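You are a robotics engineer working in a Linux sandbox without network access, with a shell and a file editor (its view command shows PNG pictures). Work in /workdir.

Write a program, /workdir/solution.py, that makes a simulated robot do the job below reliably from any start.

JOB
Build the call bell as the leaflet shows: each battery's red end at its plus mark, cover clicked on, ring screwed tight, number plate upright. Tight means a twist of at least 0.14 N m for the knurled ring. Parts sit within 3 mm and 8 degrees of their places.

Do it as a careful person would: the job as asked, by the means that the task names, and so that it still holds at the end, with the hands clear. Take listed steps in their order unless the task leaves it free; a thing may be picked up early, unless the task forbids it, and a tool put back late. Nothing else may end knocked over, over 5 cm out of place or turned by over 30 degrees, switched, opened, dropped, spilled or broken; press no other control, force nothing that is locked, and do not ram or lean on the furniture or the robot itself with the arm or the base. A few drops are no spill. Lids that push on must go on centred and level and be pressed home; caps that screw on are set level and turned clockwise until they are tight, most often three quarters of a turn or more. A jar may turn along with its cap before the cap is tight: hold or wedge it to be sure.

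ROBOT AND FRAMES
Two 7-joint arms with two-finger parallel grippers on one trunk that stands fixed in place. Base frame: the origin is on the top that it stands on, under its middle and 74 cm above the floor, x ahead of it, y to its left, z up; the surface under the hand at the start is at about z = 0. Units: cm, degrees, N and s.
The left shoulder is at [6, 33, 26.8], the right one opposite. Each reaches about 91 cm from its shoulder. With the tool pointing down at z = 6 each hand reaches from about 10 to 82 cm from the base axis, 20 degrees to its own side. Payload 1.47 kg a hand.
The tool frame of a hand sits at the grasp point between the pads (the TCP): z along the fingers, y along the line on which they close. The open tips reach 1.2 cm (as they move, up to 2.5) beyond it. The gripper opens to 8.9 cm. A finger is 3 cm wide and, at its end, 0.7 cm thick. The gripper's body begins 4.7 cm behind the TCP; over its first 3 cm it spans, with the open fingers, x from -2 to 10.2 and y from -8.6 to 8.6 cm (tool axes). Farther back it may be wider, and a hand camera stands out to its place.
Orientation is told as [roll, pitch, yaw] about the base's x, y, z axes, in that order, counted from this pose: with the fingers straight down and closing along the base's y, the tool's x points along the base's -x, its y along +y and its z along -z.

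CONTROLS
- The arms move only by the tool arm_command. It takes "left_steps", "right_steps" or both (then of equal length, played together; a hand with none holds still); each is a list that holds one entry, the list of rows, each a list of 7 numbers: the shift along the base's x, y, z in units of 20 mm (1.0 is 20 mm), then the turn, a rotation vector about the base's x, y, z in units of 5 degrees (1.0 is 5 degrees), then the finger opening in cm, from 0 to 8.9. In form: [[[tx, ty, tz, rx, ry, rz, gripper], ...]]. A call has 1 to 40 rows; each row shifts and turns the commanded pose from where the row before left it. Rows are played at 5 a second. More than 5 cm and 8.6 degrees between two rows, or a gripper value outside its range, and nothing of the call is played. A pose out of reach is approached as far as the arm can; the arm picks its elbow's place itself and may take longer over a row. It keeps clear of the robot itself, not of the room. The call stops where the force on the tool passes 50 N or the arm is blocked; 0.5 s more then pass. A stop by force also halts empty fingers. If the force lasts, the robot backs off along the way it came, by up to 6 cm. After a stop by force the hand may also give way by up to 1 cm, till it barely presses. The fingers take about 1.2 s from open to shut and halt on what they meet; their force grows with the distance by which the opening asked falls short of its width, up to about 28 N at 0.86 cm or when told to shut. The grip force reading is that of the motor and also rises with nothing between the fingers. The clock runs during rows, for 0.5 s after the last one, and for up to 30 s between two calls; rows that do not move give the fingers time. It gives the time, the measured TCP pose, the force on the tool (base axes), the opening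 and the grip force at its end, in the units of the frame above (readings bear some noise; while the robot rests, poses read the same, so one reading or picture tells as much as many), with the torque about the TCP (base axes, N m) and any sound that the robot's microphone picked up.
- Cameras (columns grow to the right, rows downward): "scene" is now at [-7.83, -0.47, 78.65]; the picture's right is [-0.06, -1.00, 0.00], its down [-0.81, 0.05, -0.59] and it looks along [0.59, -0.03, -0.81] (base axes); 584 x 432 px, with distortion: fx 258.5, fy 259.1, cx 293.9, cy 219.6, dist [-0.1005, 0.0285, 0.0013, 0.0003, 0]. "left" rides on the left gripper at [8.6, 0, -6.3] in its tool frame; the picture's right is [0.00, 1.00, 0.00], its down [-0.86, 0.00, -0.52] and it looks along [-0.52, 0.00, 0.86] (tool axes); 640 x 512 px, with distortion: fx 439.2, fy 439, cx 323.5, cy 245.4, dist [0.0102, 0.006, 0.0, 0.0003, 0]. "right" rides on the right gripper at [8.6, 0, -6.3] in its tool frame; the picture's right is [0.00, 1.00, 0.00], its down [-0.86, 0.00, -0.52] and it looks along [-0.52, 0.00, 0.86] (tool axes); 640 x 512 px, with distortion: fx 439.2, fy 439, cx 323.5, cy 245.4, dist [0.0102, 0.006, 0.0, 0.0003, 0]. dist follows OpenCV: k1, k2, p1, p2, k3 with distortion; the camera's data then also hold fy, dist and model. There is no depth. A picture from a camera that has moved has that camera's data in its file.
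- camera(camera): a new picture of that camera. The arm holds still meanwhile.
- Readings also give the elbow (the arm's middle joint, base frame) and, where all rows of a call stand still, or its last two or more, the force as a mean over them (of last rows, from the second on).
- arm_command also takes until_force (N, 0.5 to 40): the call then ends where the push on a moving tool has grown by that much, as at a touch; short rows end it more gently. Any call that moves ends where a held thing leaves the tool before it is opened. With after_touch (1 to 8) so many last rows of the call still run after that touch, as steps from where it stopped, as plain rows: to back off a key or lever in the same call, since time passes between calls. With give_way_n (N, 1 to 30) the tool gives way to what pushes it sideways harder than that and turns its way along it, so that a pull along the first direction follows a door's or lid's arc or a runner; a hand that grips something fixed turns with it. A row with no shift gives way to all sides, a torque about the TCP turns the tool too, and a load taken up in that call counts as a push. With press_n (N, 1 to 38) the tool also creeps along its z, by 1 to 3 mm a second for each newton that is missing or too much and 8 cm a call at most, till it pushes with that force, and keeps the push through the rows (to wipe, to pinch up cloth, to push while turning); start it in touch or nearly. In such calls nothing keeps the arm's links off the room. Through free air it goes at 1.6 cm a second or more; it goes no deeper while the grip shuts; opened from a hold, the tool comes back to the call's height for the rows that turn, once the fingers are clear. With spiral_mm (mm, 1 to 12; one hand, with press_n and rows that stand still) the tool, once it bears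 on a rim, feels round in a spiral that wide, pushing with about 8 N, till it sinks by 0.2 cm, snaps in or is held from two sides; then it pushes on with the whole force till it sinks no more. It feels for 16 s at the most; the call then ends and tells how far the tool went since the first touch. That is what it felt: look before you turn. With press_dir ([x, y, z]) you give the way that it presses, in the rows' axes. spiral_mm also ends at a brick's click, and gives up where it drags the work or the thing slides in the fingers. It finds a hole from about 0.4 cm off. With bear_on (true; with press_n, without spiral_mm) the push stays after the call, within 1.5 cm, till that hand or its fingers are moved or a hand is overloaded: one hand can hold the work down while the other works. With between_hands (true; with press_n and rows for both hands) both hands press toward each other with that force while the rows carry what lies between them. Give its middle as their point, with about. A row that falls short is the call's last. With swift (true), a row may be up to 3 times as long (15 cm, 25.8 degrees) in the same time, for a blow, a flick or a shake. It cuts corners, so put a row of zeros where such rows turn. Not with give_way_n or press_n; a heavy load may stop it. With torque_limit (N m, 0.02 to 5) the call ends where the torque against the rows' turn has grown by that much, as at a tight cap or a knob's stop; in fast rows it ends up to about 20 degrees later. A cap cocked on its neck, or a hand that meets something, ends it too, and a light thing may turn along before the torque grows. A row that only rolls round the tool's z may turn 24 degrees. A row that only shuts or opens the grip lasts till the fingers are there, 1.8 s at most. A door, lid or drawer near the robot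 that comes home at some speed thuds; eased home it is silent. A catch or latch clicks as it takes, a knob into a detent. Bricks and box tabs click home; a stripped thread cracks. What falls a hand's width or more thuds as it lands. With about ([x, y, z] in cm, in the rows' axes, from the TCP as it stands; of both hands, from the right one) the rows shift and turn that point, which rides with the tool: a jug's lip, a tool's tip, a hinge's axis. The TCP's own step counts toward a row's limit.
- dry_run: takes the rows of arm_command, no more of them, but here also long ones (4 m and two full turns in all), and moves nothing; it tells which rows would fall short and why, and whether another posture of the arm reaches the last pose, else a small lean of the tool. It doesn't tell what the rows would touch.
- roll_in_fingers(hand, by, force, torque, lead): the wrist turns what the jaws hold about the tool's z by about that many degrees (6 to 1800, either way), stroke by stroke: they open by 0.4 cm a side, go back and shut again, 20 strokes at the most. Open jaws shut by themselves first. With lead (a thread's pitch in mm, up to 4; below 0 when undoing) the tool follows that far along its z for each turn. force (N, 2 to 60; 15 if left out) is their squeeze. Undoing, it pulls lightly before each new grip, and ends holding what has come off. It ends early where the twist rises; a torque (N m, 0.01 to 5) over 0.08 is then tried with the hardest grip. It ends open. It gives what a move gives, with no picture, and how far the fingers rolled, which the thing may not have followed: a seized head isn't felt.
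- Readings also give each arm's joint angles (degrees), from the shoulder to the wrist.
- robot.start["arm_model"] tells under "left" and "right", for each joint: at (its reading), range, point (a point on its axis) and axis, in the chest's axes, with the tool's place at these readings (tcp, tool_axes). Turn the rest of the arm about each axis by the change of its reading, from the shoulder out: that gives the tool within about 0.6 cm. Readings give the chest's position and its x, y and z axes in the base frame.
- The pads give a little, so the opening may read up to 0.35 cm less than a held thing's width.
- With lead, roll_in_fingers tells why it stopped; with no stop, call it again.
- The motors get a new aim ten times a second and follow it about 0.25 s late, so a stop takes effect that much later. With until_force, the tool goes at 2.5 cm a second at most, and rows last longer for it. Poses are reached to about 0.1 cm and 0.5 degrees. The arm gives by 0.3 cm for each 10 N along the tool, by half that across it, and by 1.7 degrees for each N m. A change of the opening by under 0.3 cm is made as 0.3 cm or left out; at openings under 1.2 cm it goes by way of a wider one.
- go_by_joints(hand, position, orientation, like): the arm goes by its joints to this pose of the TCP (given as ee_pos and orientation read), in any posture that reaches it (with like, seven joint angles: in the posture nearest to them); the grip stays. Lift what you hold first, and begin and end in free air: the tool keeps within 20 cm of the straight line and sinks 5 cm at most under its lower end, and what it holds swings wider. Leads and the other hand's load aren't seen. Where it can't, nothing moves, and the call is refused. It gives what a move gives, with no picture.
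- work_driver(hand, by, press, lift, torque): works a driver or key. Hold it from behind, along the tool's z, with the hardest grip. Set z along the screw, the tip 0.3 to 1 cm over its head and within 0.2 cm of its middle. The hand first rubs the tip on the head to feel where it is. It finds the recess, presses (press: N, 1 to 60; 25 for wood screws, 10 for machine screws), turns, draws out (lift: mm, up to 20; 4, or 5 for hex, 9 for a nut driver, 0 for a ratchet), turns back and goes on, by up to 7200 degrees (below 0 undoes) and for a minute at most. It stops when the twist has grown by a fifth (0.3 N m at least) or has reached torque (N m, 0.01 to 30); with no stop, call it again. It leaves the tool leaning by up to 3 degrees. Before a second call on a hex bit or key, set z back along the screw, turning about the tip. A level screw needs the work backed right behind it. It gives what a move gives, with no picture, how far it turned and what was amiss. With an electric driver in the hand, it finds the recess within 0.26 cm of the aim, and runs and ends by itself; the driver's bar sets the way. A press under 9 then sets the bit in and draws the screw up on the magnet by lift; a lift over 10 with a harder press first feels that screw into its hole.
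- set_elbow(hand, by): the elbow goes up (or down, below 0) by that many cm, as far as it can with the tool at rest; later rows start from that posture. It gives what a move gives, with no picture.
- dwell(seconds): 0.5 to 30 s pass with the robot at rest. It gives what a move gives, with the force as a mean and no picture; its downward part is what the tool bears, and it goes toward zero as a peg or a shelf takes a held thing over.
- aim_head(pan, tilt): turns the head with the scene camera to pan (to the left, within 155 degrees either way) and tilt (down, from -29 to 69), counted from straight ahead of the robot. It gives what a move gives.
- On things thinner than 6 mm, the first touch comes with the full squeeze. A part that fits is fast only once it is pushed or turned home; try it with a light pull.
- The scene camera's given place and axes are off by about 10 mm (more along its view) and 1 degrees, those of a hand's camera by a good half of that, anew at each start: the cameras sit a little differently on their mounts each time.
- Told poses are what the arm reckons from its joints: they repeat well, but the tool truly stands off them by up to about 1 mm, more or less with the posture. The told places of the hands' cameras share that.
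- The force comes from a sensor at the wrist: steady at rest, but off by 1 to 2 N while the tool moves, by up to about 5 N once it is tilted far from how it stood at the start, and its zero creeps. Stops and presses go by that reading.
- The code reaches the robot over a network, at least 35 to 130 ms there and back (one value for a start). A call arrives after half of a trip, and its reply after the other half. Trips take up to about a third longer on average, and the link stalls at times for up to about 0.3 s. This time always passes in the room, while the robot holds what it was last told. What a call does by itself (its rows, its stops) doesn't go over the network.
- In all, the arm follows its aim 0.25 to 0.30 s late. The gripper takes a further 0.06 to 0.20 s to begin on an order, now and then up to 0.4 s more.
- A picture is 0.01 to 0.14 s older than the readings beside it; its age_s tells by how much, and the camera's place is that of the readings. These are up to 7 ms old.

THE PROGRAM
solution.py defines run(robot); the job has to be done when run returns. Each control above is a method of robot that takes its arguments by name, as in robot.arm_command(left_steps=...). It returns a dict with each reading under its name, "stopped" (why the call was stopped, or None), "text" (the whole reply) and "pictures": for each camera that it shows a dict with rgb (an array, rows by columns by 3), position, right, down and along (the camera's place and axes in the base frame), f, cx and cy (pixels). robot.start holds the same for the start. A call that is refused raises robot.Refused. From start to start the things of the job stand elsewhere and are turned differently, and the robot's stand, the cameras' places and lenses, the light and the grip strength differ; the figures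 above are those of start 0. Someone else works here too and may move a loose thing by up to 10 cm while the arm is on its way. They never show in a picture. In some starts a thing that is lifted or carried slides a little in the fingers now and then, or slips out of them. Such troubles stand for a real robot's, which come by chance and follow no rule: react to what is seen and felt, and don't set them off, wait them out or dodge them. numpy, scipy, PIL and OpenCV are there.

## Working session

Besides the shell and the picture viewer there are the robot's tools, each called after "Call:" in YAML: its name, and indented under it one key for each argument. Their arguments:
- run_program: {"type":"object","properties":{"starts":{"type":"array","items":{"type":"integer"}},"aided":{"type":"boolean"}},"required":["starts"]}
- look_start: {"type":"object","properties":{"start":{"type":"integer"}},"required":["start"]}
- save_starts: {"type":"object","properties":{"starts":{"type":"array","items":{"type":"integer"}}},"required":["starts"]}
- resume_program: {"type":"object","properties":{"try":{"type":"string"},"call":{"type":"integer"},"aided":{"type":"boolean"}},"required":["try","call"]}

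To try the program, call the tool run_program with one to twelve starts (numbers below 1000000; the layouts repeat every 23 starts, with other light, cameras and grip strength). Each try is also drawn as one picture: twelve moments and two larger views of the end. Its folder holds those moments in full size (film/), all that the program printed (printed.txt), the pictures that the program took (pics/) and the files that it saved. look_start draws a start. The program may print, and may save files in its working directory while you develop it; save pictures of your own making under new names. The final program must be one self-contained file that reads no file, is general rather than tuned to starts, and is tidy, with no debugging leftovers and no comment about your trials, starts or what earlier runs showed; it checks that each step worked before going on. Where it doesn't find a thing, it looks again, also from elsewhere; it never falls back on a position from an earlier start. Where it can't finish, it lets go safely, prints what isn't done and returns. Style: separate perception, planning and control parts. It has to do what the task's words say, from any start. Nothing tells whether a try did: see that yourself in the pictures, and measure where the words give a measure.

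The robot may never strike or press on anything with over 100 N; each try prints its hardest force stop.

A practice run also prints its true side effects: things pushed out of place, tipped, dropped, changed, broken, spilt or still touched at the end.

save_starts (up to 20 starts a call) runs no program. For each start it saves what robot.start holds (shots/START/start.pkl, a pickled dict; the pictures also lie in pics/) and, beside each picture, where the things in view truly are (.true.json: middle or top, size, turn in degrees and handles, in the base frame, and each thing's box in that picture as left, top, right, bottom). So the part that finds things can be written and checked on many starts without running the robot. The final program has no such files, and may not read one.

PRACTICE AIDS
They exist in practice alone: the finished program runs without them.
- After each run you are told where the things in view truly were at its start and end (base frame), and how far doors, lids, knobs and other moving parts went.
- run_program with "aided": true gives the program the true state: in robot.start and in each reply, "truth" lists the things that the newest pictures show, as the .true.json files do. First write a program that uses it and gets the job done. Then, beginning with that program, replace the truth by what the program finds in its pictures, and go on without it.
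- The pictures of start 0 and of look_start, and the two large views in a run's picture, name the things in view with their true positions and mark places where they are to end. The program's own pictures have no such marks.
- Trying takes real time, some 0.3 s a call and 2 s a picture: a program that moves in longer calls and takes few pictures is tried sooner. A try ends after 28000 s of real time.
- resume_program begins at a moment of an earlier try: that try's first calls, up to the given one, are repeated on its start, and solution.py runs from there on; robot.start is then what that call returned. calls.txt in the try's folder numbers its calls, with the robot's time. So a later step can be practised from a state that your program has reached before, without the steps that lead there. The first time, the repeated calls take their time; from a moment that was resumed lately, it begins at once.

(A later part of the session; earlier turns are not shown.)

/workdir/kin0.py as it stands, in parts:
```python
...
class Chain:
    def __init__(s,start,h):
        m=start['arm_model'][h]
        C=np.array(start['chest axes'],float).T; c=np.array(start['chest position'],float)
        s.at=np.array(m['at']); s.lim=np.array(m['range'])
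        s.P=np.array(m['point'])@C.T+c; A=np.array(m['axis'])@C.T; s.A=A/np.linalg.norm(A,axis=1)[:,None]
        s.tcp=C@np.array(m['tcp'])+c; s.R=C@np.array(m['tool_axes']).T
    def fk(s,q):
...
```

View /workdir/v/a.png

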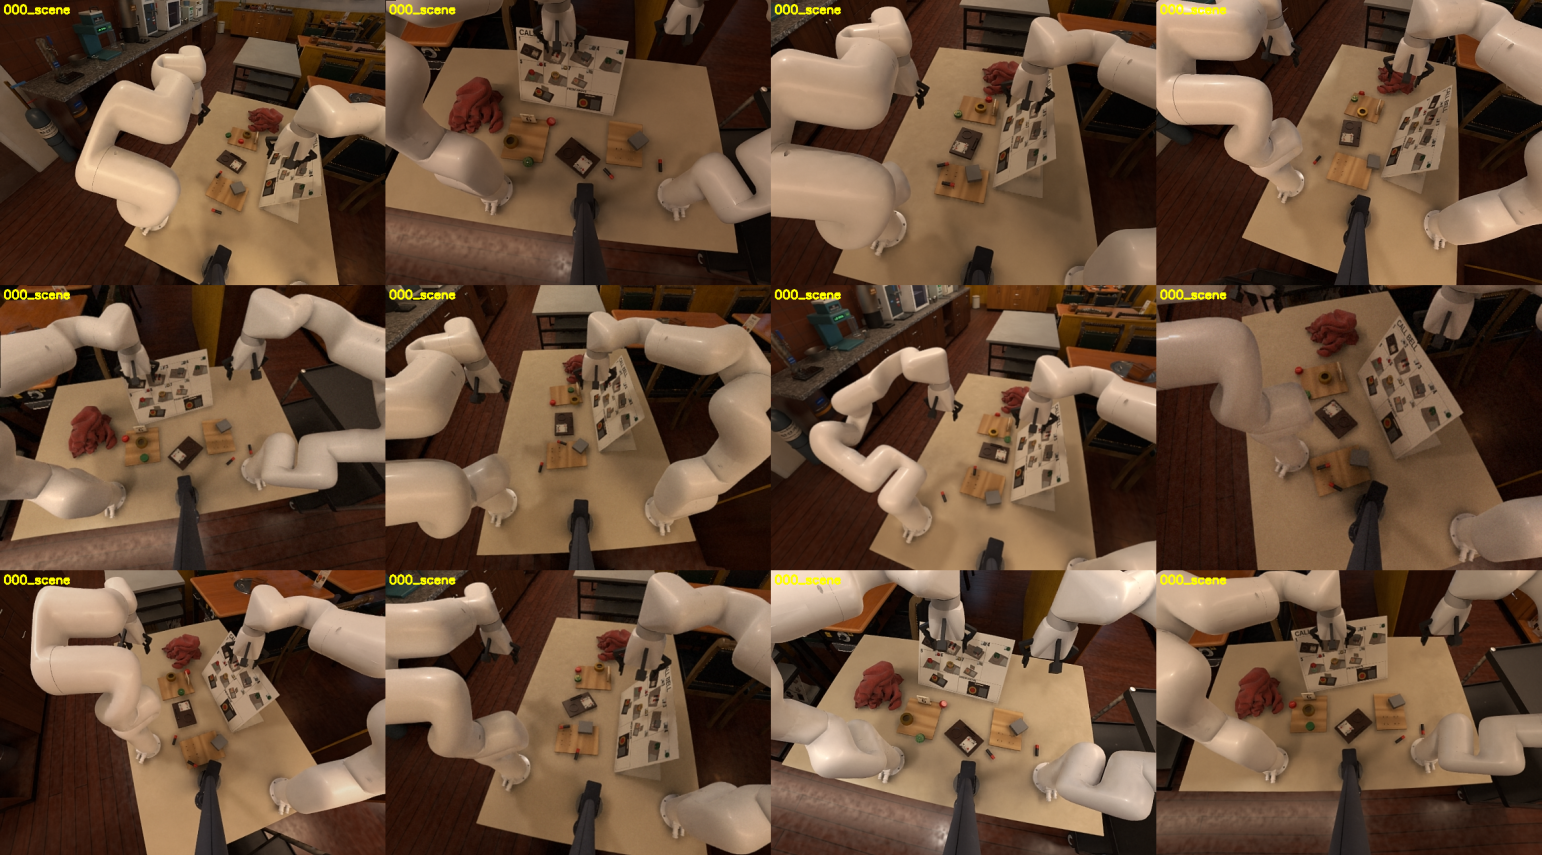

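```bash
mkdir -p /workdir/src && cd /workdir/src && cat > a_geometry.py <<'EOF'
"""Builds the call bell: batteries, cover, radio module, button, ring and number plate.

Lengths are in cm, angles in degrees, forces in N. A pose is a 4 x 4 matrix.
The parts of the program: geometry and models, perception, planning, control, and the job itself.
"""
import cv2
import numpy as np
from scipy.ndimage import distance_transform_edt
from scipy.optimize import least_squares
from scipy.spatial import cKDTree
from scipy.spatial.transform import Rotation


class Trouble(Exception):
    """A step did not work out."""


# ======================================================================================
# Geometry
# ======================================================================================

UP = np.array([0.0, 0.0, 1.0])


def pose(position=(0, 0, 0), axes=None):
    result = np.eye(4)
    result[:3, 3] = position
    if axes is not None:
        result[:3, :3] = axes
    return result


def shift(x=0.0, y=0.0, z=0.0):
    return pose((x, y, z))


def turn(x=0.0, y=0.0, z=0.0):
    """The turn by a rotation vector."""
    return pose(axes=cv2.Rodrigues(np.radians([x, y, z]))[0])


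def nudge(vector):
    """The pose for three shifts and a rotation vector."""
    result = turn(*vector[3:6])
    result[:3, 3] = vector[:3]
    return result


def inverse(frame):
    return pose(-frame[:3, :3].T @ frame[:3, 3], frame[:3, :3].T)


def apply(frames, points):
    """Points, given in a frame (or in each of many), in that frame's parent."""
    points = np.asarray(points, float)
    if frames.ndim == 2:
        return points @ frames[:3, :3].T + frames[:3, 3]
    return points @ frames[:, :3, :3].swapaxes(1, 2) + frames[:, None, :3, 3]


def unit(vectors):
    return vectors / np.maximum(np.linalg.norm(vectors, axis=-1, keepdims=True), 1e-9)


def angle_between(a, b):
    return np.degrees(np.arccos(np.clip((unit(a) * unit(b)).sum(-1), -1, 1)))


def difference(goal, start):
    """The shift and the rotation vector, in the parent's axes, that lead from start to goal."""
    spin = Rotation.from_matrix(goal[:3, :3] @ start[:3, :3].T).as_rotvec(degrees=True)
    return goal[:3, 3] - start[:3, 3], spin


def yaw_of(frame):
    return np.degrees(np.arctan2(frame[1, 0], frame[0, 0]))


def standing(x, y, z=0.0, yaw=0.0):
    return shift(x, y, z) @ turn(z=yaw)


def grid(*ranges):
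    """All combinations of the values in the ranges, one to a row."""
    return np.stack(np.meshgrid(*ranges, indexing="ij"), -1).reshape(-1, len(ranges))


def circle(count):
    angles = np.arange(count) * 2 * np.pi / count
    return np.c_[np.cos(angles), np.sin(angles), np.zeros(count)]


def along_line(a, b, spacing):
    """Points spread between a and b, and the line's direction for each."""
    count = max(1, int(round(np.linalg.norm(b - a) / spacing)))
    share = (np.arange(count)[:, None] + 0.5) / count
    return a + share * (b - a), np.tile(unit(b - a), (count, 1))


def slab_span(origin, steps, half):
    """Where the rays origin + t * step enter and leave the box of these half sizes."""
    steps = np.where(np.abs(steps) < 1e-9, 1e-9, steps)
    first, second = (-half - origin) / steps, (half - origin) / steps
    return np.minimum(first, second).max(1), np.maximum(first, second).min(1)


class Box:
    """A box between given bounds in x, y and z; frame places it in the thing that it is part of."""

    def __init__(self, xs, ys, zs, frame=np.eye(4)):
        bounds = np.array([xs, ys, zs], float)
        self.frame = frame @ pose(bounds.mean(1))
        self.back = inverse(self.frame)
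        self.half = np.abs(bounds[:, 1] - bounds[:, 0]) / 2

    def corners(self):
        return apply(self.frame, grid(*[(-h, h) for h in self.half]))

    def skin(self, spacing):
        """Points that cover the surface."""
        points = grid(*[np.linspace(-h, h, int(np.ceil(2 * h / spacing)) + 1) for h in self.half])
        return apply(self.frame, points[(np.abs(points) > self.half - 1e-6).any(1)])

    def distance(self, points):
        gap = np.abs(apply(self.back, points)) - self.half
        return np.linalg.norm(np.maximum(gap, 0), axis=-1) + np.minimum(gap.max(-1), 0)

    def hides(self, eye, points, swell):
        """Which points the box, grown by swell, hides from the eye."""
        origin = apply(self.back, eye)
        enter, leave = slab_span(origin, apply(self.back, points) - origin, self.half + swell)
        return (enter < leave) & (enter < 1) & (leave > 0)

    def edges(self, eye, spacing):
        """The edges that face the eye, as pairs of points and directions."""
        origin = apply(self.back, eye)
        lines = []
        for axis in range(3):
            i, j = (axis + 1) % 3, (axis + 2) % 3
            for a, b in grid((-1, 1), (-1, 1)):
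                if a * origin[i] > self.half[i] or b * origin[j] > self.half[j]:
                    ends = np.zeros((2, 3))
                    ends[:, [axis, i, j]] = [(-1, a, b), (1, a, b)]
                    lines.append(along_line(*apply(self.frame, ends * self.half), spacing))
        return lines


class Drum:
    """An upright cylinder, hollow if it has a bore."""

    def __init__(self, radius, zs, centre=(0, 0), bore=0.0):
        self.centre = np.array([*centre, np.mean(zs)])
        self.radius, self.bore, self.half = radius, bore, abs(zs[1] - zs[0]) / 2

    def corners(self):
        rim = self.centre + self.radius * circle(32)
        return np.r_[rim - self.half * UP, rim + self.half * UP]

    def skin(self, spacing):
        rim = self.centre + self.radius * circle(max(6, int(2 * np.pi * self.radius / spacing)))
        heights = np.linspace(-self.half, self.half, int(np.ceil(2 * self.half / spacing)) + 1)
        return np.concatenate([rim + height * UP for height in heights])

    def distance(self, points):
        local = points - self.centre
        side = np.hypot(local[..., 0], local[..., 1]) - self.radius
        end = np.abs(local[..., 2]) - self.half
        return np.hypot(np.maximum(side, 0), np.maximum(end, 0)) + np.minimum(np.maximum(side, end), 0)

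    def hides(self, eye, points, swell):
        origin, steps = eye - self.centre, points - eye
        enter, leave = slab_span(origin[2:], steps[:, 2:], self.half + swell)
        enter, leave = np.maximum(enter, 0), np.minimum(leave, 1)
        nearest = -(steps[:, :2] @ origin[:2]) / np.maximum((steps[:, :2] ** 2).sum(1), 1e-9)
        inner, first, last = (np.linalg.norm(origin[:2] + t[:, None] * steps[:, :2], axis=1)
                              for t in (np.clip(nearest, enter, leave), enter, leave))
        return (enter < leave) & (inner < self.radius + swell) & (np.maximum(first, last) > self.bore - swell)

    def edges(self, eye, spacing):
        origin = eye - self.centre
        lines = []
        for side in (-1, 1):
            open_end = side * origin[2] > self.half
            for radius in (self.radius, self.bore) if open_end and self.bore else (self.radius,):
                out = circle(max(8, int(2 * np.pi * radius / spacing)))
                out = out[open_end | (out @ origin > radius)]
                lines.append((self.centre + radius * out + side * self.half * UP, np.cross(UP, out)))
        reach = np.hypot(*origin[:2])
        if reach > self.radius:
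            for angle in np.arctan2(origin[1], origin[0]) + np.arccos(self.radius / reach) * np.array([-1, 1]):
                middle = self.centre + self.radius * np.array([np.cos(angle), np.sin(angle), 0])
                lines.append(along_line(middle - self.half * UP, middle + self.half * UP, spacing))
        return lines


EOF
cat > b_models.py <<'EOF'
# ======================================================================================
# Models: the things of the kit, the gripper and the arms
# ======================================================================================

class Shape:
    """What a kind of thing is made of, in its own frame."""

    def __init__(self, solids, details=()):
        self.solids = list(solids)
        self.details = list(details)
        self.corners = np.concatenate([solid.corners() for solid in self.solids])
        self.middle = (self.corners.min(0) + self.corners.max(0)) / 2
        self.reach = np.linalg.norm(self.corners - self.middle, axis=1).max()
        self.skin = np.concatenate([solid.skin(1.2) for solid in self.solids])


def around(centre, half):
    return centre - half, centre + half


HOLDER, COLLAR, SLOT = (3.71, -1.21), (-3.72, -1.21), (0.0, 3.93)
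FLOOR = 1.4


def foot_shape():
    holder = Box(around(HOLDER[0], 2.5), around(HOLDER[1], 2.9), (FLOOR, 1.7))
    slot = Box(around(SLOT[0], 3.265), around(SLOT[1], 0.6), (FLOOR, 2.4))
    return Shape([Box((-7.5, 7.5), (-5, 5), (0, FLOOR)), holder, slot, Drum(2.37, (FLOOR, 2.0), COLLAR, 2.02)])


def leaflet_shape():
    slope, length = np.degrees(np.arctan2(9.65, 26.5)), np.hypot(9.65, 26.5)
    return Shape([Box((-21, 21), (-0.1, 0.1), (-length, 0), shift(z=26.5) @ turn(x=side * slope)) for side in (-1, 1)])


SHAPES = {
    "foot": foot_shape(),
    "battery": Shape([Drum(0.7, (-2.5, 2.5))]),
    "cover": Shape([Box((-2.8, 2.8), (-3.2, 3.2), (0, 2.2))]),
    "module": Shape([Drum(1.95, (0, 1.6))]),
    "button": Shape([Drum(1.95, (0, 0.4)), Drum(1.6, (0.4, 1.5))]),
    "ring": Shape([Drum(2.8, (0, 2.2), bore=1.65)]),
    "plate": Shape([Box((-2.9, 2.9), (-0.25, 0.25), (0, 6))]),
    "battery board": Shape([Box((-7, 7), (-9.5, 9.5), (0, 1))]),
    "parts board": Shape([Box((-8.5, 8.5), (-9.5, 9.5), (0, 1))]),
    "leaflet": leaflet_shape(),
}


class Thing:
    """A thing on the table, as far as the robot knows it."""

    def __init__(self, kind, frame=None):
        self.kind, self.shape, self.frame = kind, SHAPES[kind], frame

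    @property
    def middle(self):
        return apply(self.frame, self.shape.middle)

    def distance(self, points):
        local = apply(inverse(self.frame), points)
        return np.min([solid.distance(local) for solid in self.shape.solids], axis=0)

    def hides(self, eye, points, swell):
        back = inverse(self.frame)
        eye, points = apply(back, eye), apply(back, points)
        return np.any([solid.hides(eye, points, swell) for solid in self.shape.solids], axis=0)


class World:
    """All that has been found on the table."""

    def __init__(self):
        self.things = []
        self.cloth = None

    def all(self, *kinds):
        return [thing for thing in self.things if thing.kind in kinds]

    def first(self, kind):
        return next(iter(self.all(kind)), None)


WIDE_OPEN = 8.9
PAD_HALF = 1.55
CAMERA_MOUNT = shift(8.6, 0, -6.3) @ turn(y=-31.1) @ turn(z=90)


def tip_depth(opening):
    """How far the fingertips reach beyond the TCP; they swing on links."""
    return np.sqrt(5.5 ** 2 - ((opening - 1.9) / 2) ** 2) - 3.0


def finger_boxes(opening):
    tip, inner = tip_depth(opening), opening / 2
    boxes = []
    for side in (-1, 1):
        boxes.append(Box(around(0, PAD_HALF), side * np.array([inner, inner + 0.7]), (tip - 4.2, tip)))
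        boxes.append(Box((-0.95, 0.95), side * np.array([inner + 0.7, inner + 1.25]), (tip - 4.2, tip - 1.0)))
    return boxes


def body_boxes(opening):
    tip, inner, knuckle = tip_depth(opening), opening / 2, 5.5 + 0.35 * opening
    boxes = [Box((-3.4, 3.4), (-5.2, 5.2), (-15, -4.7)), Box((3.4, 11.1), (-1.9, 1.9), (-9.6, -5.5)),
             Box((-5.8, -3.4), (-2.5, 2.5), (-11, -7))]
    for side in (-1, 1):
        boxes.append(Box((-1.9, 1.9), side * np.array([inner + 0.5, inner + 3.0]), (-4.7, tip - 3.4)))
        boxes.append(Box((-1.9, 1.9), side * np.array([5.2, knuckle]), (-9, -4.5)))
    return boxes


def gripper_points(opening):
    """Points on the gripper in the tool frame, and the room that each needs around it."""
    fingers = np.concatenate([box.skin(0.8) for box in finger_boxes(opening)])
    fingers = fingers[fingers[:, 2] > tip_depth(opening) - 3]
    body = np.concatenate([box.skin(4.0) for box in body_boxes(opening)])
    return np.r_[fingers, body], np.r_[np.zeros(len(fingers)), np.full(len(body), 0.8)]


class Chain:
    """The kinematics of one arm."""

    def __init__(self, start, hand):
        model = start["arm_model"][hand]
        chest = pose(start["chest position"], np.transpose(start["chest axes"]))
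        self.zero, self.limits = np.array(model["at"], float), np.array(model["range"], float)
        self.points = apply(chest, model["point"])
        self.axes = unit(np.array(model["axis"], float) @ chest[:3, :3].T)
        self.tool = chest @ pose(model["tcp"], Rotation.from_matrix(np.transpose(model["tool_axes"])).as_matrix())
        self.shoulder = self.points[0]

    def forward(self, joints):
        """For each row of joint angles: the tool's pose, the joints' places and their axes."""
        angles = np.radians(np.atleast_2d(joints) - self.zero)
        frames = np.tile(np.eye(4), (len(angles), 1, 1))
        points, axes = [], []
        for point, axis, angle in zip(self.points, self.axes, angles.T):
            points.append(frames[:, :3, :3] @ point + frames[:, :3, 3])
            axes.append(frames[:, :3, :3] @ axis)
            cross = np.cross(np.eye(3), axis)
            step = np.tile(np.eye(4), (len(angles), 1, 1))
            step[:, :3, :3] += np.sin(angle)[:, None, None] * cross + (1 - np.cos(angle))[:, None, None] * (cross @ cross)
            step[:, :3, 3] = point - step[:, :3, :3] @ point
            frames = frames @ step
        return frames @ self.tool, np.stack(points, 1), np.stack(axes, 1)

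    def solve(self, tools, seeds=None):
        """Joint angles with the elbow up for each tool pose, and whether they reach it."""
        if seeds is None:
            out = tools[:, :3, 3] - 12 * tools[:, :3, 2] - self.shoulder
            seeds = np.tile([0.0, 20, 0, 80, 0, 70, 0], (len(tools), 1))
            seeds[:, 0] = np.degrees(np.arctan2(out[:, 1], out[:, 0])) * np.sign(self.axes[0, 2])
            now, _, axes = self.forward(seeds)
            wanted, has = tools[:, :3, 0], now[:, :3, 0]
            seeds[:, 6] = np.degrees(np.arctan2((np.cross(has, wanted) * axes[:, 6]).sum(1), (has * wanted).sum(1)))
        joints = np.array(np.broadcast_to(seeds, (len(tools), 7)), float)
        ease = np.array([1, 1, 0.15, 1, 0.6, 1, 1])
        for _ in range(24):
            now, points, axes = self.forward(joints)
            spin = Rotation.from_matrix(tools[:, :3, :3] @ now[:, :3, :3].swapaxes(1, 2)).as_rotvec()
            error = np.c_[tools[:, :3, 3] - now[:, :3, 3], 20 * spin]
            rates = np.concatenate([np.cross(axes, now[:, None, :3, 3] - points), 20 * axes], 2) * ease[:, None]
            gram = rates.swapaxes(1, 2) @ rates + 1.5 * np.eye(6)
            step = np.degrees((rates @ np.linalg.solve(gram, error[..., None]))[..., 0]) * ease
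            joints += step * np.minimum(1, 20 / np.maximum(np.abs(step).max(1, keepdims=True), 1e-9))
            joints[:, 6] = (joints[:, 6] + 180) % 360 - 180
            joints[:, :6] = np.clip(joints[:, :6], self.limits[:6, 0] + 5, self.limits[:6, 1] - 5)
        bent = joints[:, 3] > 22
        return joints, (np.linalg.norm(error, axis=1) < 0.1) & (np.abs(joints[:, 6]) < self.limits[6, 1] - 8) & bent

    def spheres(self, joints):
        """Centres and radii of balls that cover the arm from the upper arm to the flange."""
        tools, points, axes = self.forward(joints)
        elbow, wrist, flange = points[:, 3], points[:, 5], points[:, 6]
        bend = wrist + axes[:, 4] * ((elbow - wrist) * axes[:, 4]).sum(1, keepdims=True)
        centres = [(points[:, 0] + points[:, 2]) / 2, points[:, 2], elbow]
        centres += [bend + share * (wrist - bend) for share in (0, 0.2, 0.4, 0.6, 0.8, 1)]
        centres += [flange - depth * tools[:, :3, 2] for depth in (9.7, 5, 0.5)]
        return np.stack(centres, 1), np.array([8, 8, 9, 7, 6.5, 6.5, 6.5, 7, 7.5, 7, 6, 5.5])


EOF
cd /workdir && cat src/a_geometry.py src/b_models.py > t.py && cat >> t.py <<'EOF'
import pickle,time
np.set_printoptions(precision=2,suppress=True,linewidth=200)
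d=pickle.load(open('shots/0/start.pkl','rb'))
print(CAMERA_MOUNT)
for h in ['left','right']:
    c=Chain(d,h); print(c.forward(d[h+'_joint angles'])[0][0], d[h+'_ee_pos'])
c=Chain(d,'left')
DOWN=turn(x=180)
for x in [20,40,60,70,74,76,78,80]:
    q,ok=c.solve(np.array([shift(x,33,4)@turn(z=10)@DOWN])); print(x,q,ok,np.linalg.norm(c.forward(q)[1][0,5]-c.shoulder))
for p,y in [((2,13.2,4),-90),((6.7,20.1,4),-90),((6.7,20.1,14),-90),((19,26,3),-20),((19,26,3),60),((16,18.6,3),-20)]:
    q,ok=c.solve(np.array([shift(*p)@turn(z=y)@DOWN])); print(p,q,ok)
t=time.time();q,ok=c.solve(np.array([shift(50,10,4)@turn(z=y)@turn(y=-20)@DOWN for y in range(0,360)]));print(time.time()-t,ok.mean());print(q[::30])
print(len(gripper_points(5)[0]))
EOF
python3 t.py
```

```text
[[ 0.   -0.86 -0.52  8.6 ]
 [ 1.    0.    0.    0.  ]
 [ 0.   -0.52  0.86 -6.3 ]
 [ 0.    0.    0.    1.  ]]
[[-1.   -0.    0.   43.82]
 [-0.    1.    0.   27.56]
 [-0.    0.   -1.   26.42]
 [ 0.    0.    0.    1.  ]] [43.8, 27.53, 26.44]
[[-1.   -0.    0.   45.49]
 [-0.    1.    0.   -8.74]
 [-0.    0.   -1.   26.78]
 [ 0.    0.    0.    1.  ]] [45.44, -8.74, 26.74]
20 [[   0.03 -111.      0.    176.      0.     97.79   10.03]] [False] 15.97368421851758
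40 [[  0.02  -1.25   0.   155.65   0.    25.62  10.01]] [ True] 26.471418855720557
60 [[  0.01  28.42   0.   111.88   0.    39.71  10.01]] [ True] 46.442726208689
70 [[ 0.01 45.58  0.   82.25  0.   52.17 10.01]] [ True] 56.436001071412335
74 [[ 0.01 54.81  0.   65.73  0.   59.47 10.01]] [ True] 60.43393398133357
76 [[ 0.01 60.95  0.   54.59  0.01 64.47 10.01]] [ True] 62.432999731815585
78 [[ 0.01 70.87  0.   36.41  0.01 72.73 10.01]] [ True] 64.43212346331224
80 [[ 0.01 82.33  0.   15.53  0.   81.24 10.01]] [False] 64.74391569608193
(2, 13.2, 4) [[101.47 -34.8    0.   176.    -0.    32.2   11.47]] [False]
(6.7, 20.1, 4) [[  86.97 -111.      0.    176.      0.    101.02   -3.03]] [False]
(6.7, 20.1, 14) [[ 86.97 -90.27   0.   176.     0.    88.5   -3.02]] [False]
(19, 26, 3) [[  28.34 -111.      0.    176.      0.     96.11    8.35]] [False]
(19, 26, 3) [[  28.3 -111.     0.   176.     0.    96.1   88.3]] [False]
(16, 18.6, 3) [[ 55.26 -54.46   0.   176.    -0.    44.07  35.26]] [False]
0.08301496505737305 0.8944444444444445
[[  27.69   17.75   -1.64  135.14  -42.41   12.18   66.66]
 [  32.09   19.59   -1.01  128.96  -39.98   27.22   96.37]
 [  34.67   23.68   -0.71  120.26  -30.4    41.68  117.93]
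 [  34.33   28.63   -0.48  110.64  -20.26   53.96  137.78]
 [  31.73   32.72   -0.25  102.84  -10.44   62.57  157.79]
 [  27.92   34.46   -0.02   99.52   -0.77   66.01  178.34]
 [  24.03   33.17    0.21  101.97    8.89   63.5  -161.06]
 [  21.17   29.37    0.44  109.22   18.68   55.62 -140.96]
 [  20.41   24.43    0.67  118.76   28.78   43.82 -121.15]
 [  22.55   20.09    0.95  127.76   38.64   29.61 -100.09]
 [  26.94   17.87    1.47  134.29   43.38   14.52  -72.68]
 [  27.67   17.31    0.77  139.96    6.94    2.77   -8.51]]
262
```

```bash
cd /workdir/src && python3 - <<'EOF'
s=open('b_models.py').read()
a=s.index('    def solve(self, tools, seeds=None):'); b=s.index('    def spheres(self, joints):')
s=s[:a]+'''    def solve(self, tools, seeds):
        """Joint angles near the seeds for each tool pose, and whether they reach it."""
        joints = np.array(np.broadcast_to(seeds, (len(tools), 7)), float)
        ease = np.array([1, 1, 0.3, 1, 0.6, 1, 1])
        for _ in range(24):
            now, points, axes = self.forward(joints)
            spin = Rotation.from_matrix(tools[:, :3, :3] @ now[:, :3, :3].swapaxes(1, 2)).as_rotvec()
            error = np.c_[tools[:, :3, 3] - now[:, :3, 3], 20 * spin]
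            rates = np.concatenate([np.cross(axes, now[:, None, :3, 3] - points), 20 * axes], 2) * ease[:, None]
            gram = rates.swapaxes(1, 2) @ rates + 1.0 * np.eye(6)
            step = np.degrees((rates @ np.linalg.solve(gram, error[..., None]))[..., 0]) * ease
            joints += step * np.minimum(1, 20 / np.maximum(np.abs(step).max(1, keepdims=True), 1e-9))
            joints[:, 6] = (joints[:, 6] + 180) % 360 - 180
            joints[:, :6] = np.clip(joints[:, :6], self.limits[:6, 0] + 5, self.limits[:6, 1] - 5)
        elbow_free = (joints[:, 3] > 38) & (joints[:, 3] < 173)
        return joints, (np.linalg.norm(error, axis=1) < 0.1) & (np.abs(joints[:, 6]) < self.limits[6, 1] - 8) & elbow_free

    def postures(self, tools):
        """Joint angles with the elbow up for each tool pose; close to the shoulder the wrist is turned over."""
        out = tools[:, :3, 3] - 12 * tools[:, :3, 2] - self.shoulder
        bearing = np.degrees(np.arctan2(out[:, 1], out[:, 0])) * np.sign(self.axes[0, 2])
        joints, reached = np.zeros((len(tools), 7)), np.zeros(len(tools), bool)
        for seed, limit in (((20, 0, 100, 0, 60), np.inf), ((-5, 0, 155, 150, -25), 32), ((-5, 0, 155, -150, -25), 32)):
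            todo = ~reached & (np.hypot(out[:, 0], out[:, 1]) < limit)
            if todo.any():
                seeds = np.c_[bearing[todo], np.tile([*seed, 0], (todo.sum(), 1))]
                now, _, axes = self.forward(seeds)
                wanted, has = tools[todo, :3, 0], now[:, :3, 0]
                seeds[:, 6] = np.degrees(np.arctan2((np.cross(has, wanted) * axes[:, 6]).sum(1), (has * wanted).sum(1)))
                joints[todo], reached[todo] = self.solve(tools[todo], seeds)
        return joints, reached

'''+s[b:]
open('b_models.py','w').write(s)
EOF
cat > d_planning.py <<'EOF'
# ======================================================================================
# Planning
# ======================================================================================

DOWN = turn(x=180)
MAST = [Drum(4.5, (0, 85), (-1, 0)), Box((-4, 5), (-2.5, 2.5), (0, 13))]


def hand_pose(position, heading, pitch=0.0):
    """Fingers down with the camera towards heading; pitch leans the fingers to the camera's side."""
    return standing(*position, heading) @ turn(y=-pitch) @ DOWN


def effort(joints, start):
    """About how many seconds the way from start to each posture takes, with a charge on odd postures."""
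    return np.abs(joints - start).max(-1) / 55 + np.abs(joints[..., 2]) / 40 + np.abs(joints[..., 4]) / 70


class Planner:
    """Finds postures and ways that keep clear of all that is known."""

    def __init__(self, world, arms):
        self.world, self.arms = world, arms

    def gaps(self, points, skip=()):
        """The distance from each point to the table or the nearest thing on it."""
        gaps = points[..., 2].copy()
        for thing in self.world.things:
            if thing not in skip:
                margin = 1.0 if thing.kind == "leaflet" else 0.0
                near = np.linalg.norm(points - thing.middle, axis=-1) - thing.shape.reach - margin < np.minimum(gaps, 12)
                gaps[near] = np.minimum(gaps[near], thing.distance(points[near]) - margin)
        if self.world.cloth is not None:
            low = gaps > points[..., 2] - 20
            gaps[low] = np.minimum(gaps[low], self.world.cloth.query(points[low], distance_upper_bound=12)[0])
        return gaps

    def robot_gaps(self, arm, points):
        """The distance from each point to the mast, the arms' columns and the other arm."""
        solids = MAST + [Drum(6.5, (0, 33), each.chain.shoulder[:2]) for each in self.arms]
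        gaps = np.min([solid.distance(points) for solid in solids], axis=0)
        for other in self.arms:
            if other is not arm:
                centres, radii = other.chain.spheres(other.joints)
                hand = apply(other.tool, [(0, 0, -9), (8, 0, -8), (0, 0, -1)])
                for centre, radius in zip(np.r_[centres[0], hand], np.r_[radii, 9, 4, 7]):
                    gaps = np.minimum(gaps, np.linalg.norm(points - centre, axis=-1) - radius)
        return gaps

    def hand_room(self, tools, opening, skip=()):
        """The room left around the gripper at each tool pose."""
        points, need = gripper_points(opening)
        return (self.gaps(apply(tools, points), skip) - need).min(1)

    def room(self, arm, joints, opening, load=None, skip=()):
        """The room left around the arm, its gripper and the points of its load in each posture."""
        tools = arm.chain.forward(joints)[0]
        points, need = gripper_points(opening)
        if load is not None:
            points, need = np.r_[points, load], np.r_[need, np.zeros(len(load))]
        hand = apply(tools, points)
        centres, radii = arm.chain.spheres(joints)
        upper_arm = np.linalg.norm(hand[:, ::4, None] - centres[:, None, :2], axis=-1) - radii[:2]
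        return np.min([(self.gaps(hand, skip) - need).min(1), (self.gaps(centres, skip) - radii).min(1),
                       (self.robot_gaps(arm, hand[:, need > 0]) - 0.5).min(1), upper_arm.min((1, 2)),
                       (self.robot_gaps(arm, centres[:, 3:]) - radii[3:]).min(1) + 1], axis=0)

    def raised(self, arm, joints, height):
        """The posture with the tool so much higher and a little closer, or None."""
        tool = arm.chain.forward(joints)[0][0]
        out = (tool[:3, 3] - arm.chain.shoulder) * (1, 1, 0)
        inwards = -unit(out) * height * np.interp(np.linalg.norm(out), (20, 35, 55, 75), (-0.4, 0, 0, 0.45))
        found, reached = arm.chain.solve((pose(inwards + height * UP) @ tool)[None], joints)
        return found[0] if reached[0] and abs(found[0, 6] - joints[6]) < 90 else None

    def route(self, arm, goal):
        """Postures that lead to the goal, over higher ones where the direct way is not clear, or None."""
        heights = (0, 5, 11, 18, 27)
        ends = [[self.raised(arm, joints, h) if h else joints for h in heights] for joints in (arm.joints, goal)]
        for i, j in sorted(np.ndindex(5, 5), key=lambda pair: (max(pair), sum(pair))):
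            if ends[0][i] is None or ends[1][j] is None:
                continue
            stops = [arm.joints] + [ends[0][i]] * (i > 0) + [ends[1][j]] * (j > 0) + [goal]
            path = np.concatenate([np.linspace(a, b, int(np.abs(b - a).max() / 4) + 3) for a, b in zip(stops, stops[1:])])
            room = self.room(arm, path, arm.opening, arm.load_points(), skip=(arm.load,))
            places = arm.chain.forward(path)[0][:, :3, 3]
            allowed = [room[k] - 0.3 + 0.25 * np.linalg.norm(places - places[k], axis=1) for k in (0, -1)]
            if (room >= np.minimum(3.0, np.minimum(*allowed))).all():
                return stops[1:]
        return None

    def viewpoints(self, arm, target, distance, earlier=(), tilts=(0, 16, 31, 44)):
        """Postures from which the hand camera sees the target, best first; earlier sights are not repeated."""
        aim = unit(np.array([0, -0.08, 1.0]))
        tools = []
        for heading, tilt in grid(np.arange(0, 360, 15), tilts):
            tool = hand_pose((0, 0, 0), heading, 31 - tilt)
            camera = tool @ CAMERA_MOUNT
            tools.append(pose(target - distance * camera[:3, :3] @ aim - camera[:3, 3]) @ tool)
        joints, reached = arm.chain.postures(np.array(tools))
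        joints, cameras = joints[reached], np.array(tools)[reached] @ CAMERA_MOUNT
        if not len(joints):
            return []
        cost = effort(joints, arm.joints)
        sights = target - cameras[:, :3, 3]
        for eye in earlier:
            cost += 0.2 * np.maximum(0, 42 - angle_between(sights, target - eye))
        rays = cameras[:, None, :3, 3] + np.linspace(0, 1 - 5 / distance, 14)[:, None] * sights[:, None]
        cost += 20 * (self.gaps(rays, skip=(arm.load,)).min(1) < 1.0)
        clear = self.room(arm, joints, arm.opening, arm.load_points(), skip=(arm.load,)) > 2.0
        return list(joints[clear][np.argsort(cost[clear])])


EOF
cat > e_control.py <<'EOF'
# ======================================================================================
# Control
# ======================================================================================

class Link:
    """The line to the robot; it keeps the newest readings."""

    def __init__(self, robot):
        self.robot, self.readings = robot, robot.start

    def call(self, name, **arguments):
        try:
            reply = getattr(self.robot, name)(**arguments)
        except self.robot.Refused as refusal:
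            raise Trouble(f"{name} was refused: {refusal}") from None
        if "left_ee_pos" in reply:
            self.readings = reply
        return reply


class Arm:
    """One arm with its gripper, and what that holds."""

    FLIP = turn(y=180)

    def __init__(self, link, hand):
        self.link, self.hand = link, hand
        self.chain = Chain(link.robot.start, hand)
        self.order = WIDE_OPEN
        self.load = None
        self.hold = None

    def read(self, name):
        return np.array(self.link.readings[f"{self.hand}_{name}"], float)

    @property
    def tool(self):
        axes = Rotation.from_euler("xyz", self.read("orientation"), degrees=True).as_matrix()
        return pose(self.read("ee_pos"), axes) @ self.FLIP

    @property
    def joints(self):
        return self.read("joint angles")

    @property
    def opening(self):
        return float(self.read("grip_width"))

    def load_points(self):
        return None if self.load is None else apply(self.hold, self.load.shape.skin[::2])

    def play(self, steps, **options):
        """Plays rows of shifts and turns; the reply is that of the last call."""
        rows = [[*(step[:3] / 2).tolist(), *(step[3:] / 5).tolist(), float(self.order)] for step in np.array(steps, float)]
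        for first in range(0, len(rows), 40):
            reply = self.link.call("arm_command", **{f"{self.hand}_steps": [rows[first:first + 40]]}, **options)
            if reply["stopped"]:
                break
        return reply

    def line(self, goal, speed=10.0, **options):
        """Moves the tool straight to the goal at about speed cm a second."""
        offset, spin = difference(goal, self.tool)
        count = int(np.ceil(max(np.linalg.norm(offset) * 5 / speed, np.linalg.norm(spin) / 6, 1)))
        return self.play([np.r_[offset, spin] / count] * count + [np.zeros(6)], **options)

    def settle(self, goal, tolerance=0.03):
        """Moves to the goal in free air and corrects what is left."""
        for _ in range(3):
            offset, spin = difference(goal, self.tool)
            if np.linalg.norm(offset) < tolerance and np.linalg.norm(spin) < 0.4:
                break
            self.line(goal, 6.0)

    def grip(self, opening):
        self.order = min(opening, WIDE_OPEN)
        return self.play([np.zeros(6)] * 2)

    def go(self, joints):
        """Goes to a posture by the joints."""
        tool = self.chain.forward(joints)[0][0]
        angles = Rotation.from_matrix((tool @ self.FLIP)[:3, :3]).as_euler("xyz", degrees=True)
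        reply = self.link.call("go_by_joints", hand=self.hand, position=tool[:3, 3].tolist(),
                               orientation=angles.tolist(), like=np.asarray(joints).tolist())
        if reply["stopped"]:
            raise Trouble(f"the {self.hand} arm was stopped: {reply['stopped']}")


EOF
cat > ../dev.py <<'EOF'


# ---- development wrapper (not part of the final program) ----
import pickle as _pickle, time as _time
np.set_printoptions(precision=2, suppress=True, linewidth=200)
class _Proxy:
    def __init__(s, robot):
        s._r = robot; s.start = robot.start; s.Refused = robot.Refused; s.last = robot.start; s.n = 0; s.calls = 0; s.tag = ''; s.cpu = _time.process_time()
    def __getattr__(s, name):
        def call(**k):
            s.calls += 1
            cpu = _time.process_time() - s.cpu
            try:
                o = getattr(s._r, name)(**k)
            except s.Refused as e:
                print('   #%d %s REFUSED %s' % (s.calls, name, str(e)[:200]), np.array(k.get('position', [0])), np.array(k.get('like', [0]))); raise
            if 'left_ee_pos' in o: s.last = o
            if name == 'camera':
                s.n += 1; c = k['camera']; p = dict(o['pictures'][c])
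                cv2.imwrite('v%03d.png' % s.n, p.pop('rgb')[:, :, ::-1])
                _pickle.dump(dict(camera=c, picture=p, truth=o.get('truth'), tag=s.tag, last={a: b for a, b in s.last.items() if a not in ('pictures', 'truth', 'arm_model')}), open('v%03d.pkl' % s.n, 'wb'))
                print('   #%d picture %d %s cpu %.1f' % (s.calls, s.n, c, cpu))
            elif name in ('arm_command', 'go_by_joints'):
                h = k.get('hand') or ('left' if 'left_steps' in k else 'right')
                extra = [l[:200] for l in o['text'].split('\n') if not l.startswith(('left_', 'right_', 'clock', 'chest', 'head'))]
                opts = {a: b for a, b in k.items() if a not in ('left_steps', 'right_steps', 'hand', 'position', 'orientation', 'like')}
                print('   #%d t%.0f cpu%.1f %s %s' % (s.calls, o['clock'], cpu, name[:2], h[0]), o[h + '_ee_pos'], o[h + '_orientation'], 'F', o[h + '_ft_force'], 'Mz', o[h + '_moment'][2], 'w', o[h + '_grip_width'],
                      *(['q', np.round(o[h + '_joint angles']).astype(int).tolist(), 'dq', int(np.abs(np.array(o[h + '_joint angles']) - k['like']).max())] if 'like' in k else []), opts or '', extra or '')
            s.cpu = _time.process_time()
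            return o
        return call
_run = run
def run(robot):
    _pickle.dump({a: b for a, b in robot.start.items() if a != 'pictures'}, open('start.pkl', 'wb'))
    _run(_Proxy(robot))
EOF
cat > ../collect.py <<'EOF'
NAMES={'call bell foot':'foot','bell battery':'battery','battery cover':'cover','radio module':'module','bell button':'button','knurled ring':'ring','table number plate':'plate','battery board':'battery board','bell parts board':'parts board','call bell leaflet':'leaflet'}
def from_truth(truth):
    w=World()
    for t in truth:
        if t['name'] in NAMES:
            k=NAMES[t['name']]; c=t['centre']
            f=standing(c[0],c[1],c[2]-t['size'][2]/2,t['yaw'])
            if k=='battery': f=standing(*c,t['yaw'])@turn(x=-90)
            w.things.append(Thing(k,f))
        elif 'shirt' in t['name']:
            c=np.array(t['centre']); P=grid(np.arange(-12,13,2),np.arange(-12,13,2),np.arange(0,12,2))
            w.cloth=cKDTree(P[np.hypot(P[:,0],P[:,1])+P[:,2]*.7<12]+[c[0],c[1],0])
    return w
def run(robot):
    link=Link(robot); arms=[Arm(link,h) for h in('left','right')]; L,R=arms
    for a in arms: a.line(shift(z=max(0,38-a.tool[2,3]))@a.tool,12)
    for a,s in((R,-1),(L,1)):
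        q,ok=a.chain.postures(np.array([hand_pose((28,36*s,38),90*s)])); a.go(q[0])
    link.call('aim_head',pan=10,tilt=60)
    robot.tag='scene'; o=link.call('camera',camera='scene'); T=list(o['truth'])
    w=from_truth(T); P=Planner(w,arms)
    def go(a,qs):
        for q in qs[:4]:
            r=P.route(a,q)
            if r is None: print('no route'); continue
            try:
                for s in r: a.go(s)
                return True
            except Trouble as e: print(e)
        print('FAILED')
    def shot(a,tag):
        robot.tag=tag; o=link.call('camera',camera=a.hand)
        for t in o['truth']:
            if not any(u['name']==t['name'] and np.linalg.norm(np.subtract(u['centre'],t['centre']))<1 for u in T): T.append(t); print('NEW',t['name'],t['centre'])
        P.world=from_truth(T)
        return o['pictures'][a.hand]['position']
    for a,x,y in [(L,38,36),(L,24,8),(L,46,10),(L,68,10)]:
        if go(a,P.viewpoints(a,np.array([x,y,0.]),52,tilts=(0,10,20))): shot(a,'survey')
    def visit(a,t,n,d):
        eyes=[]
        for i in range(n):
            if go(a,P.viewpoints(a,t.middle,d,eyes)): eyes.append(shot(a,t.kind))
    visit(L,P.world.first('foot'),5,22)
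    todo=[]
    for t in P.world.all('battery','cover')+P.world.all('module','button','ring','plate'):
        if t.middle[1]<-12 and t.middle[0]<40: todo.append(t)
        else: visit(L,t,2,20)
    if todo:
        go(L,L.chain.postures(np.array([hand_pose((28,36,38),90)]))[0])
        if go(R,P.viewpoints(R,np.array([26,-20,0.]),52,tilts=(0,10,20))): shot(R,'survey')
        visit(R,P.world.first('foot'),5,22)
        for t in todo: visit(R,t,2,20)
EOF
cd /workdir && cat src/a_geometry.py src/b_models.py src/d_planning.py src/e_control.py collect.py dev.py > solution.py && python3 -c "import solution"
```

```text
(no output)
```

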